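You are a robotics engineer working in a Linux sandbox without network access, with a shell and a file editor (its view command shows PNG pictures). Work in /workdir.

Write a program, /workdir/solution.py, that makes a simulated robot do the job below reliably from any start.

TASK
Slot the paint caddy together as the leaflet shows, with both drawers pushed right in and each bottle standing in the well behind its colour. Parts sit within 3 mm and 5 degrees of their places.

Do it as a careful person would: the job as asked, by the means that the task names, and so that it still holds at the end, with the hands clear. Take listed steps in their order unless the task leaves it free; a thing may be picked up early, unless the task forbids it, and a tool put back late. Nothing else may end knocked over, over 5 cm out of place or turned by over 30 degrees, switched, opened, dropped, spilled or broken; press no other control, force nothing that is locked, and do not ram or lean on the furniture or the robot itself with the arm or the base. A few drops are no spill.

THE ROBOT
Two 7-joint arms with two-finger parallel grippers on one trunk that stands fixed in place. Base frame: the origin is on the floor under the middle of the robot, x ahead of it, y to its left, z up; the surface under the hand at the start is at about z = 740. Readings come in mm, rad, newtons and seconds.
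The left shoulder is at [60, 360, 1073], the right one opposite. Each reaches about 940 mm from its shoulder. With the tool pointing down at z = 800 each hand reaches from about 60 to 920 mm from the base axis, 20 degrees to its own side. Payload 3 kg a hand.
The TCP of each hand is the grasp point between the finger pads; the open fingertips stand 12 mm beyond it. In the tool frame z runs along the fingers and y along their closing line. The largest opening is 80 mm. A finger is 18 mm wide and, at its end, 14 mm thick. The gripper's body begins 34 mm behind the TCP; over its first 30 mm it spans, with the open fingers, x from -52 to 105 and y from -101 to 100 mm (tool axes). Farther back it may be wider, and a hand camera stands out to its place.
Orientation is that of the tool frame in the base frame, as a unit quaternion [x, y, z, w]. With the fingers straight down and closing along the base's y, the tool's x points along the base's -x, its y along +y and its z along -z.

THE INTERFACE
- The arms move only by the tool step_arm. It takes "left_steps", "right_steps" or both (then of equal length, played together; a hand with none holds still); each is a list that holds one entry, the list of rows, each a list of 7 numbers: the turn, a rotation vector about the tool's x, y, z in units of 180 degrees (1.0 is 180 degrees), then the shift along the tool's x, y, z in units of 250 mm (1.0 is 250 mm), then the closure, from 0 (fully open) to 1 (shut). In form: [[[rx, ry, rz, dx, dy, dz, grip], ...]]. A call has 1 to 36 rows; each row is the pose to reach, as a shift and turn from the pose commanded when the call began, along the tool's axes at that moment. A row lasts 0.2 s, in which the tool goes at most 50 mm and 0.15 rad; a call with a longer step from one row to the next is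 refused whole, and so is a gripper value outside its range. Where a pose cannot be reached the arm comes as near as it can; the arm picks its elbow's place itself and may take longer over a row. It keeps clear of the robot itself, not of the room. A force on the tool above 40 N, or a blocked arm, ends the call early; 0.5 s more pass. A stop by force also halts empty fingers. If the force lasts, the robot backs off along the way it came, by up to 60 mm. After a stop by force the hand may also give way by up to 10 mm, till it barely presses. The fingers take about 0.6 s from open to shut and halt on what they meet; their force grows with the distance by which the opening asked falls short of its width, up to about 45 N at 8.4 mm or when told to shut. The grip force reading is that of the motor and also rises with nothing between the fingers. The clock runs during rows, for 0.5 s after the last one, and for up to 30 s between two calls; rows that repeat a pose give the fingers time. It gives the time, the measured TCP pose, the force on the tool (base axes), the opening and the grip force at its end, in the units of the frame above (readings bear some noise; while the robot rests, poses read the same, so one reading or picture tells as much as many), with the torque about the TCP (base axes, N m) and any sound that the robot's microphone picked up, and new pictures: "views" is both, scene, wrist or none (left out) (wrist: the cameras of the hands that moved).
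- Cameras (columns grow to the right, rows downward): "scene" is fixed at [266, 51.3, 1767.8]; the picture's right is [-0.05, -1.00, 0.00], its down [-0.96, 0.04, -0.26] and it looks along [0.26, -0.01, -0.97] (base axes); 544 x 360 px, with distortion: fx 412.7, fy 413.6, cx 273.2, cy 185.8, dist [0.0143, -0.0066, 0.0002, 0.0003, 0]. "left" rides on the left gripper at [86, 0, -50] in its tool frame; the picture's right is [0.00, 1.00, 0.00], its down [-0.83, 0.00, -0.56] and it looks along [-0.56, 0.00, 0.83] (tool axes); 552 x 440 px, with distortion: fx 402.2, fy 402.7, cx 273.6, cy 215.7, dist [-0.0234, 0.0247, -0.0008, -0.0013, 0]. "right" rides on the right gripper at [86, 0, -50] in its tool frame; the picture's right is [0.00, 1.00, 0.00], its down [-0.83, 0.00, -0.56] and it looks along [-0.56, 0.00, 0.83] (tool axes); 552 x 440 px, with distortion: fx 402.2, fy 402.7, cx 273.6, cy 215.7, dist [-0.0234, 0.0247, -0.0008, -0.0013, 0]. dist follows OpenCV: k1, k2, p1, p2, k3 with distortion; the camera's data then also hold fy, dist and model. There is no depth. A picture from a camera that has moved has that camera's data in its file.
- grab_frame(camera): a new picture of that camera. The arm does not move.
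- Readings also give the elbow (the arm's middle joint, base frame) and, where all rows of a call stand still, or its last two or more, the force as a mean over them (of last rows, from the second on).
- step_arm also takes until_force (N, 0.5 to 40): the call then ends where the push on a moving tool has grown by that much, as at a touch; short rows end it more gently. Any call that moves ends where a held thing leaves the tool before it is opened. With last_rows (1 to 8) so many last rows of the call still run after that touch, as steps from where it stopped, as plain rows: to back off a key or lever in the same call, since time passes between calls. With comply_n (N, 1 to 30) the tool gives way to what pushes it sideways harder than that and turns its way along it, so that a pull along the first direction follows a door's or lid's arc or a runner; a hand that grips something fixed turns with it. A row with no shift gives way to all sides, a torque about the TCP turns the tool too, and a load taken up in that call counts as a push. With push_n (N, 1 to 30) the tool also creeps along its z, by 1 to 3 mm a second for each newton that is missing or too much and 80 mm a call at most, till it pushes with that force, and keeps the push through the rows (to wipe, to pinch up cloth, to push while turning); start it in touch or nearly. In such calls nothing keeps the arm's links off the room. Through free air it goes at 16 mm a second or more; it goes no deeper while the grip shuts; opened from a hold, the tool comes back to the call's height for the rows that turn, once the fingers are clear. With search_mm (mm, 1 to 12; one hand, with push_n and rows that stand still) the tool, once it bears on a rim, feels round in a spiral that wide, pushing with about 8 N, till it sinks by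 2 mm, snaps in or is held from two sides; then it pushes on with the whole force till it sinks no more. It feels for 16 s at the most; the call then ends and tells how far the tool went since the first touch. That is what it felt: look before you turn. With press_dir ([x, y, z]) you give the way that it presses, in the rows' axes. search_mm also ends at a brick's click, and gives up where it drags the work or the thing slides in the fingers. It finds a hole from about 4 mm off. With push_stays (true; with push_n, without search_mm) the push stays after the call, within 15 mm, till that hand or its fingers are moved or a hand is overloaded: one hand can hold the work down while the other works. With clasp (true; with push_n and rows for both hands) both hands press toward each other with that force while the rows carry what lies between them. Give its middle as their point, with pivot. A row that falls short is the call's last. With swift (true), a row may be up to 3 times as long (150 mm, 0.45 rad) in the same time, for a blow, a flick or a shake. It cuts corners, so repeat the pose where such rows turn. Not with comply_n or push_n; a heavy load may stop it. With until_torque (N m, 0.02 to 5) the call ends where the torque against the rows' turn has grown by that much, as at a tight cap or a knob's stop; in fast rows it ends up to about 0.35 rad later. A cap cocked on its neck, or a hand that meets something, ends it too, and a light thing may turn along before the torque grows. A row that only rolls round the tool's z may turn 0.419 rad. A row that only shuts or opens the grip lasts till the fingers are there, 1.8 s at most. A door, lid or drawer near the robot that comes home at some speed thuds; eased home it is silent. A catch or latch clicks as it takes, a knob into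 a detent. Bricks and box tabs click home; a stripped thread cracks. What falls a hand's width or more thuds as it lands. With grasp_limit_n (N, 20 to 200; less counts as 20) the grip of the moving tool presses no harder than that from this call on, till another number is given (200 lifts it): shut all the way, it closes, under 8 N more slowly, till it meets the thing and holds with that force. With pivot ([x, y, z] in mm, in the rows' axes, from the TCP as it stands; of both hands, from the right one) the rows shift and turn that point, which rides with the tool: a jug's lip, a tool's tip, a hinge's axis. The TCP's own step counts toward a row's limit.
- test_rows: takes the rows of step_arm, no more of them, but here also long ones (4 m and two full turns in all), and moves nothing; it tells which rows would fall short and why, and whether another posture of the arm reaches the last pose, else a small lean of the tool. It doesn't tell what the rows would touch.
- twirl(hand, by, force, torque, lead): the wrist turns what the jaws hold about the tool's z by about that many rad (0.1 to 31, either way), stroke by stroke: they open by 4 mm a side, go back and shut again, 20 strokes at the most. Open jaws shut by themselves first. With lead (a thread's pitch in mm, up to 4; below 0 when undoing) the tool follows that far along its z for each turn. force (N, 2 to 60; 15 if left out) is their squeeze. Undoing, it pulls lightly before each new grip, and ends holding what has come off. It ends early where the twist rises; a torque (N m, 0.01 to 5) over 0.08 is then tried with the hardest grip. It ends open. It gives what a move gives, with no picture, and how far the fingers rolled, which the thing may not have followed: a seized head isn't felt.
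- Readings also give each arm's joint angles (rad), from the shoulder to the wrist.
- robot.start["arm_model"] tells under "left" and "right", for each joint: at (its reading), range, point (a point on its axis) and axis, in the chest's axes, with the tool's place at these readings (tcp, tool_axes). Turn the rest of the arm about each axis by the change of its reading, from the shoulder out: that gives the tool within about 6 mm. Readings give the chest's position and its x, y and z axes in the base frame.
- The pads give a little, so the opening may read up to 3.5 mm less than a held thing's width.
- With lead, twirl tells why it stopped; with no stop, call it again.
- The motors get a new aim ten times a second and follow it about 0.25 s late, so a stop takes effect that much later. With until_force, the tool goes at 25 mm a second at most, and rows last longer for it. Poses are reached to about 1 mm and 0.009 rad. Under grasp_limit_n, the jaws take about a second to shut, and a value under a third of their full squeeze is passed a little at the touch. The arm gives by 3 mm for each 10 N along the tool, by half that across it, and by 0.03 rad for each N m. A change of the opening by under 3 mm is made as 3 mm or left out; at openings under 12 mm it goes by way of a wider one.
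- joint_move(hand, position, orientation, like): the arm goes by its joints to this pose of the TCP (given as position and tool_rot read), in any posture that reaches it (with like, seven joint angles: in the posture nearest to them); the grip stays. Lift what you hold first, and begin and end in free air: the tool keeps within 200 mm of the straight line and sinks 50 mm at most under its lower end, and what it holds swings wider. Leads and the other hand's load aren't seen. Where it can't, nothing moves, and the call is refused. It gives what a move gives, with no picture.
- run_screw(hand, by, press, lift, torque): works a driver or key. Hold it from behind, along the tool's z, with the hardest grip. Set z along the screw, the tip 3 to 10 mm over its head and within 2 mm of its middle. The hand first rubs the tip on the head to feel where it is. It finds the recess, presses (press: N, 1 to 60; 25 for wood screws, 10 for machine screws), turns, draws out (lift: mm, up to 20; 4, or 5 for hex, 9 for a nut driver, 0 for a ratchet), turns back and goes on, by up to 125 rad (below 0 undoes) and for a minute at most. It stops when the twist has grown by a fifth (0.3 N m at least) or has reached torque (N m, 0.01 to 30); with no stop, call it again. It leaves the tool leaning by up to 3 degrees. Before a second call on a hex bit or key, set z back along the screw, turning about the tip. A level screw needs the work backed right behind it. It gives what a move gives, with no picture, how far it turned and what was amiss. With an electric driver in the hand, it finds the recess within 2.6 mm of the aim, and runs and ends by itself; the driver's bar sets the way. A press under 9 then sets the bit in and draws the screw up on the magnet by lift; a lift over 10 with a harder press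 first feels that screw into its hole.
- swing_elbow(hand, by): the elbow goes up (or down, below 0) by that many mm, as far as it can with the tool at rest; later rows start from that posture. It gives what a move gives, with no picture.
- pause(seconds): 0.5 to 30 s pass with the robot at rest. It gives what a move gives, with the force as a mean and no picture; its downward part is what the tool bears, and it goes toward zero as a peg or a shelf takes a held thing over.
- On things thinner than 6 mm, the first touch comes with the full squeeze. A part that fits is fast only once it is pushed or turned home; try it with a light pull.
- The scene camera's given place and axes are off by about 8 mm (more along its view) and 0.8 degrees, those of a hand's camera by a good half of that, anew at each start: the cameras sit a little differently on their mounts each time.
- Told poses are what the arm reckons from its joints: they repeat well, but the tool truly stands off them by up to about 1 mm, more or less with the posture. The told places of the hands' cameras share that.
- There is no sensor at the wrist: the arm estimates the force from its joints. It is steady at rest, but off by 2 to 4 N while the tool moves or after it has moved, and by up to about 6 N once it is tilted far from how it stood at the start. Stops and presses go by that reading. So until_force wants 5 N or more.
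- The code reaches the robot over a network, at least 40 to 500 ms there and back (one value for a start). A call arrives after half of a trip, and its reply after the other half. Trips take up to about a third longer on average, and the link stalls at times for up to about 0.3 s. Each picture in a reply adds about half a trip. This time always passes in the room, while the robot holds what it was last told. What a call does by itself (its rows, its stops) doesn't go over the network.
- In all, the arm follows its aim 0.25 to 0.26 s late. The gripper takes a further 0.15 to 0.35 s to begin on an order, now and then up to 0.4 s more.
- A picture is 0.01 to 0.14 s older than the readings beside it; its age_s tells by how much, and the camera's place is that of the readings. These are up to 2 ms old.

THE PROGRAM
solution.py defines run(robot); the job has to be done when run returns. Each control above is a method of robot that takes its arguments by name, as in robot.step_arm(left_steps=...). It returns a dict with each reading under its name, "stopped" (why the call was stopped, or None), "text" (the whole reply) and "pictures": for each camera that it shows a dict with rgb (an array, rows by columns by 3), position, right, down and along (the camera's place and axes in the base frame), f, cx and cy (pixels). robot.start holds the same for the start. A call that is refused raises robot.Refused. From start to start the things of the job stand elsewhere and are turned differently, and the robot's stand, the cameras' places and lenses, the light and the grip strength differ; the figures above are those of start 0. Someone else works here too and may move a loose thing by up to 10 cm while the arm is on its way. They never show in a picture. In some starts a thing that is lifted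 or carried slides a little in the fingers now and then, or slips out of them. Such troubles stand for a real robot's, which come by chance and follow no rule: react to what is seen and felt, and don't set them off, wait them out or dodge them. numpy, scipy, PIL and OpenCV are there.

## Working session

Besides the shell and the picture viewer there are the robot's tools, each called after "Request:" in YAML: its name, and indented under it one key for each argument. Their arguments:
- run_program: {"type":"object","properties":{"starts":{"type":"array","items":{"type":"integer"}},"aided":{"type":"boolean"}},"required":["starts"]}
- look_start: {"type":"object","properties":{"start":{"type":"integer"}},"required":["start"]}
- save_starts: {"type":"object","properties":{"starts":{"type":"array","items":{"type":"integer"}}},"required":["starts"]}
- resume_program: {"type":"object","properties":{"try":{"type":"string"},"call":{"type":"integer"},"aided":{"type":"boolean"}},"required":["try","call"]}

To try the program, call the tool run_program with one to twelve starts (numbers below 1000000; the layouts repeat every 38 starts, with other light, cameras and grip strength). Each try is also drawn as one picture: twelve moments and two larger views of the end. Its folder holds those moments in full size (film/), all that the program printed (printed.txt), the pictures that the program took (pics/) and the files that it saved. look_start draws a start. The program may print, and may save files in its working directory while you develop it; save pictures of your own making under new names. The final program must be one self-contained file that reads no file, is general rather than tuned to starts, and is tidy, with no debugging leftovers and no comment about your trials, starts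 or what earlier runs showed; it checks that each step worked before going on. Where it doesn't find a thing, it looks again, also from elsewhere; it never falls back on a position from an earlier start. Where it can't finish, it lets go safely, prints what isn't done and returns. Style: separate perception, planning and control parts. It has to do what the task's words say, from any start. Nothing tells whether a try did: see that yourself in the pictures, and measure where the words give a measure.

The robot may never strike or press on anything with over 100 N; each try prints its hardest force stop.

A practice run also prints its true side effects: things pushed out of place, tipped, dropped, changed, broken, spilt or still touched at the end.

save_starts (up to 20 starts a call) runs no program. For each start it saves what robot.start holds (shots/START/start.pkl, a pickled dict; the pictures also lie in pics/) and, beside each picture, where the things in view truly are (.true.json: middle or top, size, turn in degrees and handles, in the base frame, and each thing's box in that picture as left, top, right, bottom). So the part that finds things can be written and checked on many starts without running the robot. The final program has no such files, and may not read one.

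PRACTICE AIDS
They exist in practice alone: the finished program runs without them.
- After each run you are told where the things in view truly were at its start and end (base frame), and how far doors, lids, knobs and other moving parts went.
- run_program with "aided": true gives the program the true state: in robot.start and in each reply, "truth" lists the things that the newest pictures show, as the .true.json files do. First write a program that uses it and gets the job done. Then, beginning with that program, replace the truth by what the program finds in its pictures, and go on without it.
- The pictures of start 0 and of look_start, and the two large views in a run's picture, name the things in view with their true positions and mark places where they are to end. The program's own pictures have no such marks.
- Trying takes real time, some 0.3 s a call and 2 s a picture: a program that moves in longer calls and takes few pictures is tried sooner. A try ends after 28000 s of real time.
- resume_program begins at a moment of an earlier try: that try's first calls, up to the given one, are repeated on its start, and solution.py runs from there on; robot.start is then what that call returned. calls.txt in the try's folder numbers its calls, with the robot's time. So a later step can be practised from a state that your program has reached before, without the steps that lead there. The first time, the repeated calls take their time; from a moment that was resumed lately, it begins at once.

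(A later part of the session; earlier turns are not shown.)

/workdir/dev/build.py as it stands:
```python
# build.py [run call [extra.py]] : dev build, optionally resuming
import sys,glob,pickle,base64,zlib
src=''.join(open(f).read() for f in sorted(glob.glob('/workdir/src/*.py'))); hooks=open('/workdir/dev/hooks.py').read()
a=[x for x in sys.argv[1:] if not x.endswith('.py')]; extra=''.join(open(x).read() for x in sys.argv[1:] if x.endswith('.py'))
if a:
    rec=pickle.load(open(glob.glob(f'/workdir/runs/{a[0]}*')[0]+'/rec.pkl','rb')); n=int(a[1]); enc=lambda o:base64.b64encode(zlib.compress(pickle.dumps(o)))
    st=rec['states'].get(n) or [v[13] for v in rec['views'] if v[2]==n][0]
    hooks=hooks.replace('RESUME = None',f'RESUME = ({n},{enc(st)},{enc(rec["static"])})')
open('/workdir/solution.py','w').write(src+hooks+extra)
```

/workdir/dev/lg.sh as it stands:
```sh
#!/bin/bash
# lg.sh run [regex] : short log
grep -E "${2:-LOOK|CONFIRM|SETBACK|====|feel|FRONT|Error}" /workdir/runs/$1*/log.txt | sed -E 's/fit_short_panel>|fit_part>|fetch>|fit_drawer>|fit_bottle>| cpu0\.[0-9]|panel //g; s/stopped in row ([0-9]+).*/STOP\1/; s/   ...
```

```bash
cd /workdir; bash dev/lg.sh 033_start32 '.' 170 | sed -E 's/ J \[.*//' | head -22; python dev/build.py
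```

```text
 239 0.0 ===== fit_part
 239 0.0 ===== push
 239 0.0 ===== park
 239 0.0 PICK blue bottle 5.7 r w24 lean 60>60 tcp [ 0. 0. 49.]
 240 438.9 r park>pick>grip>set_opening 2 [582.8, -61.5, 921.7] F [0, 1, -1] w 39.9
 241 439.9 r grip>travel>go>raise_elbow swing_elbow [582.8, -61.5, 921.7] F [0, 1, -2] w 39.9
 241 439.9 TEXT right hand out of reach, approached as far as the arm can: row 1 [0.922, 0.344, -0.408, 2.079, 0.182, 0.67, 0.133]
 242 447.7 r grip>travel>go>move 35 [936.4, -319.8, 879.6] F [0, 4, -2] w 39.9
 243 447.7 r LOOK park>pick>grip>expect blue bottle:1.0/0.0 
 244 449.2 r park>pick>grip>move 2 [936.7, -319.7, 864.6] F [0, 4, -1] w 39.9
 245 453.9 r park>pick>grip>feel 20 [936.8, -320.1, 788.3] F [3, 4, 0] w 39.9
 246 453.9 r LOOK park>pick>grip blue bottle:0.3/0.0 
 247 455.8 r pick>grip>close_on>set_opening 2 [936.9, -320.0, 788.4] F [3, 4, 0] w 23.4
 248 457.1 r park>pick>move 3 [936.5, -319.3, 800.6] F [1, 4, -1] w 23.4
 249 459.0 r park>pick>lift>move 6 [936.8, -319.7, 905.0] F [-2, 4, -1] w 23.4
 250 467.0 r set_down>travel>go>move 36 [878.2, -343.3, 1089.9] F [-1, 3, -3] w 23.4
 251 474.9 r set_down>travel>go>move 36 [799.0, -375.0, 1091.0] F [-1, 3, -2] w 23.4
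 252 477.7 r set_down>travel>go>move 10 [799.4, -374.8, 905.0] F [-1, 3, -2] w 23.4
 253 477.7 r LOOK park>put_down>set_down HELD blue bottle d=[ 0.03 0.08 -0.05] r=[ 0.07 -0.23 0.13] sup=[ 1. 30.] 
 254 481.1 r park>put_down>set_down>move 12 [799.3, -374.6, 803.6] F [-2, 3, -1] w 23.4
 255 483.0 r park>put_down>set_down>feel 6 [800.5, -374.1, 792.0] F [-2, 3, -1] w 23.4 STOP6
 255 483.0 TEXT the right forearm leant on something, up to 43 N | hardest press of base, trunk or arm so far: 43 N | stops so far: 1 | STOP6
```

Request:
run_program:
  starts: [7,8,9,10,11,12,13,14]
  aided: true

```text
start 7: the program ran to its end; ended at 492 s after 308 calls; force stops 0; side effects: none; picture: runs/034_start7/film.png
truly, at the start (base frame, mm): slotted caddy base middle [533.0, 19.0, 748.0], turned -38.0 degrees; short upright panel middle [574.0, 196.0, 778.0], turned -86.0 degrees; short upright panel middle [615.0, 199.0, 778.0], turned -86.0 degrees; short upright panel middle [657.0, 202.0, 778.0], turned -86.0 degrees; long back panel middle [699.0, 205.0, 778.0], turned -86.0 degrees; caddy top middle [710.0, -285.0, 751.0], turned -111.0 degrees; small caddy drawer middle [560.0, -139.0, 761.0], turned -56.0 degrees; small caddy drawer middle [583.0, -262.0, 761.0], turned -120.0 degrees; sealed red wash middle [733.0, 63.0, 779.0], turned 131.0 degrees; sealed green wash middle [497.0, 139.0, 779.0], turned 19.0 degrees; sealed blue wash middle [755.0, 128.0, 779.0], turned 99.0 degrees; panel holder middle [636.0, 201.0, 748.0], turned -86.0 degrees; pink mould half middle [580.0, 460.0, 749.0], turned -97.0 degrees; clamp bar middle [680.0, 425.0, 745.0], turned -87.0 degrees; paint caddy leaflet middle [905.0, -70.0, 873.0], turned -93.0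 degrees
truly, at the end (base frame, mm): slotted caddy base middle [505.0, 3.0, 748.0], turned -74.0 degrees; short upright panel middle [501.0, 2.0, 778.0], turned -163.0 degrees; short upright panel middle [520.0, -61.0, 778.0], turned 16.0 degrees; short upright panel middle [483.0, 65.0, 778.0], turned 16.0 degrees; long back panel middle [537.0, 13.0, 778.0], turned -74.0 degrees; caddy top middle [505.0, 3.0, 812.0], turned -74.0 degrees; small caddy drawer middle [511.0, -29.0, 777.0], turned -74.0 degrees; small caddy drawer middle [492.0, 34.0, 777.0], turned -74.0 degrees; sealed red wash middle [491.0, 39.0, 849.0], turned 61.0 degrees; sealed green wash middle [502.0, 2.0, 849.0], turned 52.0 degrees; sealed blue wash middle [513.0, -35.0, 849.0], turned -34.0 degrees; model barrel middle [475.0, -665.0, 752.0], turned -90.0 degrees; figurine middle [565.0, -655.0, 753.0], turned -75.0 degrees; clamp bar middle [680.0, 425.0, 745.0], turned -87.0 degrees; brown box left front ear middle [464.0, -764.0, 741.0], turned to -0.0 degrees (shut 90.0, open 0.0)
truly, parts that move: brown box left front ear turns from 90 (shut) to 0 (open) degrees: -0 at the start, -0 to -0 on the way, -0 at the end
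The caddy is put together.

start 8: the program ran to its end; ended at 550 s after 293 calls; force stops 0; side effects: none; picture: runs/034_start8/film.png
truly, at the start (base frame, mm): slotted caddy base middle [669.0, -67.0, 748.0], turned -10.0 degrees; short upright panel middle [602.0, 105.0, 778.0], turned -67.0 degrees; short upright panel middle [641.0, 121.0, 778.0], turned -67.0 degrees; short upright panel middle [679.0, 137.0, 778.0], turned -67.0 degrees; long back panel middle [718.0, 153.0, 778.0], turned -67.0 degrees; caddy top middle [739.0, -317.0, 751.0], turned -77.0 degrees; small caddy drawer middle [496.0, -185.0, 761.0], turned 180.0 degrees; small caddy drawer middle [573.0, -428.0, 761.0], turned -76.0 degrees; sealed red wash middle [686.0, -167.0, 779.0], turned -160.0 degrees; sealed green wash middle [530.0, -66.0, 779.0], turned 165.0 degrees; sealed blue wash middle [784.0, -121.0, 779.0], turned -105.0 degrees; pink mould half middle [580.0, 360.0, 749.0], turned -97.0 degrees; panel holder middle [660.0, 129.0, 748.0], turned -67.0 degrees; clamp bar middle [680.0, 325.0, 745.0], turned -87.0 degrees
truly, at the end (base frame, mm): slotted caddy base middle [506.0, 22.0, 748.0], turned -74.0 degrees; short upright panel middle [502.0, 21.0, 778.0], turned -164.0 degrees; short upright panel middle [485.0, 84.0, 778.0], turned 15.0 degrees; short upright panel middle [520.0, -43.0, 778.0], turned 16.0 degrees; long back panel middle [538.0, 31.0, 778.0], turned -74.0 degrees; caddy top middle [506.0, 22.0, 812.0], turned -75.0 degrees; small caddy drawer middle [494.0, 52.0, 777.0], turned -74.0 degrees; small caddy drawer middle [512.0, -11.0, 777.0], turned -74.0 degrees; sealed red wash middle [493.0, 58.0, 849.0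], turned -57.0 degrees; sealed green wash middle [503.0, 21.0, 849.0], turned -89.0 degrees; sealed blue wash middle [513.0, -16.0, 849.0], turned -116.0 degrees; pink mould half middle [580.0, 360.0, 749.0], turned -97.0 degrees; mould clamp base middle [625.0, 540.0, 774.0], turned -90.0 degrees; model barrel middle [475.0, -765.0, 752.0], turned -90.0 degrees; blue mould half middle [580.0, 710.0, 749.0], turned -85.0 degrees
The caddy is put together.

start 9: the program ran to its end; ended at 471 s after 282 calls; force stops 0; side effects: none; picture: runs/034_start9/film.png
truly, at the start (base frame, mm): slotted caddy base middle [693.0, 59.0, 748.0], turned 88.0 degrees; short upright panel middle [626.0, 324.0, 778.0], turned -103.0 degrees; short upright panel middle [667.0, 314.0, 778.0], turned -103.0 degrees; short upright panel middle [708.0, 305.0, 778.0], turned -103.0 degrees; long back panel middle [749.0, 295.0, 778.0], turned -103.0 degrees; caddy top middle [767.0, -189.0, 751.0], turned -94.0 degrees; small caddy drawer middle [568.0, -93.0, 761.0], turned -76.0 degrees; small caddy drawer middle [628.0, -230.0, 761.0], turned -89.0 degrees; sealed red wash middle [778.0, 96.0, 779.0], turned -165.0 degrees; sealed green wash middle [702.0, 179.0, 779.0], turned 45.0 degrees; sealed blue wash middle [522.0, 48.0, 779.0], turned -77.0 degrees; panel holder middle [687.0, 309.0, 748.0], turned -103.0 degrees; pink mould half middle [630.0, 560.0, 749.0], turned -97.0 degrees; clamp bar middle [730.0, 525.0, 745.0], turned -87.0 degrees
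truly, at the end (base frame, mm): slotted caddy base middle [464.0, 158.0, 748.0], turned -120.0 degrees; short upright panel middle [460.0, 159.0, 778.0], turned -29.0 degrees; short upright panel middle [494.0, 216.0, 778.0], turned -30.0 degrees; short upright panel middle [427.0, 102.0, 778.0], turned -30.0 degrees; long back panel middle [492.0, 140.0, 778.0], turned -120.0 degrees; caddy top middle [464.0, 157.0, 812.0], turned -120.0 degrees; small caddy drawer middle [478.0, 188.0, 777.0], turned -120.0 degrees; small caddy drawer middle [444.0, 131.0, 777.0], turned -120.0 degrees; sealed red wash middle [479.0, 192.0, 848.0], turned 84.0 degrees; sealed green wash middle [460.0, 158.0, 848.0], turned -62.0 degrees; sealed blue wash middle [441.0, 126.0, 848.0], turned 162.0 degrees; model barrel middle [525.0, -565.0, 752.0], turned -90.0 degrees; brown box left front ear middle [514.0, -664.0, 741.0], turned to -0.0 degrees (shut 90.0, open 0.0); figurine middle [615.0, -555.0, 753.0], turned -75.0 degrees; brown box left side middle [601.0, -664.0, 741.0], turned to -0.0 degrees (shut 90.0, open 0.0); brown box inner wall middle [462.0, -765.0, 741.0], turned to -0.0 degrees (shut 90.0, open 0.0)
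truly, parts that move: brown box left front ear turns from 90 (shut) to 0 (open) degrees: -0 at the start, -0 to -0 on the way, -0 at the end; brown box left side turns from 90 (shut) to 0 (open) degrees: -0 at the start, -0 to -0 on the way, -0 at the end; brown box inner wall turns from 90 (shut) to 0 (open) degrees: -0 at the start, -0 to -0 on the way, -0 at the end
The caddy is put together.

start 10: the program ran to its end; ended at 540 s after 305 calls; force stops 0; side effects: none; picture: runs/034_start10/film.png
truly, at the start (base frame, mm): slotted caddy base middle [723.0, -113.0, 748.0], turned -88.0 degrees; short upright panel middle [606.0, 134.0, 778.0], turned -90.0 degrees; short upright panel middle [648.0, 134.0, 778.0], turned -90.0 degrees; short upright panel middle [690.0, 134.0, 778.0], turned -90.0 degrees; long back panel middle [732.0, 135.0, 778.0], turned -90.0 degrees; caddy top middle [766.0, -425.0, 751.0], turned -82.0 degrees; small caddy drawer middle [539.0, -273.0, 761.0], turned 33.0 degrees; small caddy drawer middle [624.0, -436.0, 761.0], turned 173.0 degrees; sealed red wash middle [807.0, -80.0, 779.0], turned -28.0 degrees; sealed green wash middle [508.0, -151.0, 779.0], turned 36.0 degrees; sealed blue wash middle [630.0, 20.0, 779.0], turned 137.0 degrees; panel holder middle [669.0, 134.0, 748.0], turned -90.0 degrees; pink mould half middle [630.0, 360.0, 749.0], turned -97.0 degrees; clamp bar middle [730.0, 325.0, 745.0], turned -87.0 degrees
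truly, at the end (base frame, mm): slotted caddy base middle [705.0, -58.0, 748.0], turned -76.0 degrees; short upright panel middle [702.0, -59.0, 778.0], turned -166.0 degrees; short upright panel middle [685.0, 5.0, 778.0], turned 14.0 degrees; short upright panel middle [718.0, -123.0, 778.0], turned -166.0 degrees; long back panel middle [738.0, -50.0, 778.0], turned -76.0 degrees; caddy top middle [706.0, -58.0, 812.0], turned -76.0 degrees; small caddy drawer middle [694.0, -27.0, 777.0], turned -75.0 degrees; small caddy drawer middle [711.0, -91.0, 777.0], turned -75.0 degrees; sealed red wash middle [693.0, -21.0, 849.0], turned -118.0 degrees; sealed green wash middle [702.0, -58.0, 849.0], turned 138.0 degrees; sealed blue wash middle [712.0, -96.0, 849.0], turned -78.0 degrees; pink mould half middle [630.0, 360.0, 749.0], turned -97.0 degrees; mould clamp base middle [675.0, 540.0, 774.0], turned -90.0 degrees
top: the top has been moved
The caddy is put together.

start 11: the program ran to its end; ended at 621 s after 282 calls; force stops 0; side effects: none; picture: runs/034_start11/film.png
truly, at the start (base frame, mm): slotted caddy base middle [731.0, -90.0, 748.0], turned -92.0 degrees; short upright panel middle [576.0, 145.0, 778.0], turned -85.0 degrees; short upright panel middle [618.0, 149.0, 778.0], turned -85.0 degrees; short upright panel middle [659.0, 153.0, 778.0], turned -85.0 degrees; long back panel middle [701.0, 157.0, 778.0], turned -85.0 degrees; caddy top middle [571.0, -47.0, 751.0], turned 58.0 degrees; small caddy drawer middle [611.0, -236.0, 761.0], turned -4.0 degrees; small caddy drawer middle [749.0, -367.0, 761.0], turned -82.0 degrees; sealed red wash middle [787.0, -249.0, 779.0], turned 22.0 degrees; sealed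 green wash middle [809.0, -65.0, 779.0], turned -80.0 degrees; sealed blue wash middle [819.0, -296.0, 779.0], turned 159.0 degrees; panel holder middle [638.0, 151.0, 748.0], turned -85.0 degrees; pink mould half middle [680.0, 410.0, 749.0], turned -97.0 degrees; clamp bar middle [780.0, 375.0, 745.0], turned -87.0 degrees
truly, at the end (base frame, mm): slotted caddy base middle [643.0, -81.0, 748.0], turned -103.0 degrees; short upright panel middle [655.0, -16.0, 778.0], turned -13.0 degrees; short upright panel middle [625.0, -144.0, 778.0], turned -13.0 degrees; long back panel middle [676.0, -89.0, 778.0], turned -103.0 degrees; caddy top middle [644.0, -81.0, 812.0], turned -103.0 degrees; small caddy drawer middle [648.0, -48.0, 777.0], turned -103.0 degrees; small caddy drawer middle [633.0, -112.0, 777.0], turned -103.0 degrees; sealed red wash middle [649.0, -42.0, 849.0], turned 97.0 degrees; sealed green wash middle [641.0, -79.0, 848.0], turned 145.0 degrees; sealed blue wash middle [632.0, -117.0, 849.0], turned 176.0 degrees; model barrel middle [575.0, -715.0, 752.0], turned -90.0 degrees
The caddy is put together.

start 12: the program ran to its end; ended at 624 s after 353 calls; force stops 0; side effects: none; picture: runs/034_start12/film.png
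truly, at the start (base frame, mm): slotted caddy base middle [709.0, -35.0, 748.0], turned -125.0 degrees; short upright panel middle [588.0, 193.0, 778.0], turned -91.0 degrees; short upright panel middle [630.0, 192.0, 778.0], turned -91.0 degrees; short upright panel middle [672.0, 191.0, 778.0], turned -91.0 degrees; long back panel middle [714.0, 190.0, 778.0], turned -91.0 degrees; caddy top middle [757.0, -300.0, 751.0], turned 84.0 degrees; small caddy drawer middle [657.0, -173.0, 761.0], turned 89.0 degrees; small caddy drawer middle [476.0, -287.0, 761.0], turned -108.0 degrees; sealed red wash middle [451.0, -13.0, 779.0], turned 91.0 degrees; sealed green wash middle [811.0, 249.0, 779.0], turned 56.0 degrees; sealed blue wash middle [656.0, 84.0, 779.0], turned -87.0 degrees; pink mould half middle [580.0, 460.0, 749.0], turned -97.0 degrees; clamp bar middle [680.0, 425.0, 745.0], turned -87.0 degrees; panel holder middle [651.0, 192.0, 748.0], turned -91.0 degrees; sealed casting stone tub middle [950.0, 305.0, 813.0], turned -98.0 degrees; brass thumb nut middle [739.0, 605.0, 747.0], turned 90.0 degrees
truly, at the end (base frame, mm): slotted caddy base middle [665.0, -40.0, 748.0], turned -92.0 degrees; short upright panel middle [661.0, -40.0, 778.0], turned -2.0 degrees; short upright panel middle [659.0, -106.0, 778.0], turned -2.0 degrees; short upright panel middle [663.0, 26.0, 778.0], turned -2.0 degrees; caddy top middle [666.0, -40.0, 812.0], turned -92.0 degrees; small caddy drawer middle [663.0, -7.0, 777.0], turned -92.0 degrees; small caddy drawer middle [661.0, -73.0, 777.0], turned -92.0 degrees; sealed red wash middle [664.0, -2.0, 848.0], turned 1.0 degrees; sealed green wash middle [662.0, -41.0, 848.0], turned -32.0 degrees; sealed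 blue wash middle [660.0, -79.0, 849.0], turned -86.0 degrees; model barrel middle [475.0, -665.0, 752.0], turned -90.0 degrees; figurine middle [565.0, -655.0, 753.0], turned -75.0 degrees; clamp bar middle [680.0, 425.0, 745.0], turned -87.0 degrees; brown box left front ear middle [464.0, -765.0, 741.0], turned to -0.0 degrees (shut 90.0, open 0.0)
truly, parts that move: brown box left front ear turns from 90 (shut) to 0 (open) degrees: -0 at the start, -0 to -0 on the way, -0 at the end; brown box left back ear turns from 90 (shut) to 0 (open) degrees: 0 at the start, 0 to 0 on the way, 0 at the end; brown box left lid wing turns from 90 (shut) to 0 (open) degrees: 0 at the start, 0 to 0 on the way, 0 at the end
top: the way to the place of the top is not free
top: the way to the place of the top is not free
second drawer: the drawer has slipped out of the fingers
The caddy is put together.

start 13: the program ran to its end; ended at 243 s after 139 calls; force stops 0; side effects: none; picture: runs/034_start13/film.png
truly, at the start (base frame, mm): slotted caddy base middle [687.0, 65.0, 748.0], turned -167.0 degrees; short upright panel middle [651.0, 281.0, 778.0], turned -106.0 degrees; short upright panel middle [691.0, 269.0, 778.0], turned -106.0 degrees; short upright panel middle [732.0, 258.0, 778.0], turned -106.0 degrees; long back panel middle [772.0, 246.0, 778.0], turned -106.0 degrees; caddy top middle [756.0, -121.0, 751.0], turned -84.0 degrees; small caddy drawer middle [620.0, -104.0, 761.0], turned 18.0 degrees; small caddy drawer middle [526.0, -240.0, 761.0], turned 37.0 degrees; sealed red wash middle [474.0, 20.0, 779.0], turned -99.0 degrees; sealed green wash middle [570.0, 118.0, 779.0], turned -77.0 degrees; sealed blue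 wash middle [521.0, -67.0, 779.0], turned 47.0 degrees; panel holder middle [711.0, 264.0, 748.0], turned -106.0 degrees; pink mould half middle [580.0, 510.0, 749.0], turned -97.0 degrees; clamp bar middle [680.0, 475.0, 745.0], turned -87.0 degrees; paint caddy leaflet middle [924.0, 33.0, 873.0], turned -89.0 degrees
truly, at the end (base frame, mm): slotted caddy base middle [519.0, 140.0, 748.0], turned -106.0 degrees; short upright panel middle [515.0, 142.0, 778.0], turned -16.0 degrees; short upright panel middle [534.0, 205.0, 778.0], turned -16.0 degrees; short upright panel middle [497.0, 78.0, 778.0], turned -15.0 degrees; long back panel middle [772.0, 246.0, 778.0], turned -106.0 degrees; caddy top middle [756.0, -121.0, 751.0], turned -84.0 degrees; small caddy drawer middle [620.0, -104.0, 761.0], turned 18.0 degrees; small caddy drawer middle [526.0, -240.0, 761.0], turned 37.0 degrees; sealed red wash middle [474.0, 20.0, 779.0], turned -99.0 degrees; sealed green wash middle [424.0, -125.0, 779.0], turned -77.0 degrees; sealed blue wash middle [521.0, -67.0, 779.0], turned 47.0 degrees; model barrel middle [475.0, -615.0, 752.0], turned -90.0 degrees; pink mould half middle [580.0, 510.0, 749.0], turned -97.0 degrees; figurine middle [565.0, -605.0, 753.0], turned -75.0 degrees; brown box left front ear middle [464.0, -715.0, 741.0], turned to -0.0 degrees (shut 90.0, open 0.0); model altar middle [655.0, -610.0, 750.0], turned -99.0 degrees
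truly, parts that move: brown box left front ear turns from 90 (shut) to 0 (open) degrees: -0 at the start, -0 to -0 on the way, -0 at the end
back panel: the back panel is out of reach
back panel: the back panel is out of reach
back panel: the back panel is out of reach
back panel: the back panel is out of reach
back panel: the back panel is out of reach
back panel: the back panel is out of reach
back panel: the back panel is out of reach
back panel: the back panel is out of reach
Not done: back panel, top, first drawer, second drawer, blue bottle, green bottle, red bottle, last check

start 14: the program ran to its end; ended at 664 s after 325 calls; force stops 0; side effects: none; picture: runs/034_start14/film.png
truly, at the start (base frame, mm): slotted caddy base middle [566.0, -78.0, 748.0], turned 74.0 degrees; short upright panel middle [602.0, 156.0, 778.0], turned -95.0 degrees; short upright panel middle [643.0, 152.0, 778.0], turned -95.0 degrees; short upright panel middle [685.0, 148.0, 778.0], turned -95.0 degrees; long back panel middle [727.0, 144.0, 778.0], turned -95.0 degrees; caddy top middle [696.0, -303.0, 751.0], turned 5.0 degrees; small caddy drawer middle [567.0, -226.0, 761.0], turned 86.0 degrees; small caddy drawer middle [435.0, -271.0, 761.0], turned 29.0 degrees; sealed red wash middle [702.0, -164.0, 779.0], turned 35.0 degrees; sealed green wash middle [708.0, -63.0, 779.0], turned -72.0 degrees; sealed blue wash middle [776.0, 22.0, 779.0], turned 76.0 degrees; panel holder middle [664.0, 150.0, 748.0], turned -95.0 degrees; clamp bar middle [680.0, 375.0, 745.0], turned -87.0 degrees; pink mould half middle [580.0, 410.0, 749.0], turned -97.0 degrees; sealed casting stone tub middle [950.0, 255.0, 813.0], turned -98.0 degrees
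truly, at the end (base frame, mm): slotted caddy base middle [565.0, -60.0, 748.0], turned -89.0 degrees; short upright panel middle [560.0, 6.0, 778.0], turned 1.0 degrees; short upright panel middle [563.0, -125.0, 778.0], turned 1.0 degrees; long back panel middle [598.0, -59.0, 778.0], turned -89.0 degrees; caddy top middle [565.0, -59.0, 812.0], turned -89.0 degrees; sealed red wash middle [560.0, -21.0, 848.0], turned 131.0 degrees; sealed green wash middle [562.0, -58.0, 848.0], turned -10.0 degrees; sealed blue wash middle [562.0, -98.0, 848.0], turned 178.0 degrees; pink mould half middle [580.0, 410.0, 749.0], turned -97.0 degrees; model barrel middle [475.0, -715.0, 752.0], turned -90.0 degrees; mould clamp base middle [625.0, 590.0, 774.0], turned -90.0 degrees; figurine middle [565.0, -705.0, 753.0], turned -75.0 degrees; clamp bar middle [680.0, 375.0, 745.0], turned -87.0 degrees
top: the top has been moved
The caddy is put together.
```

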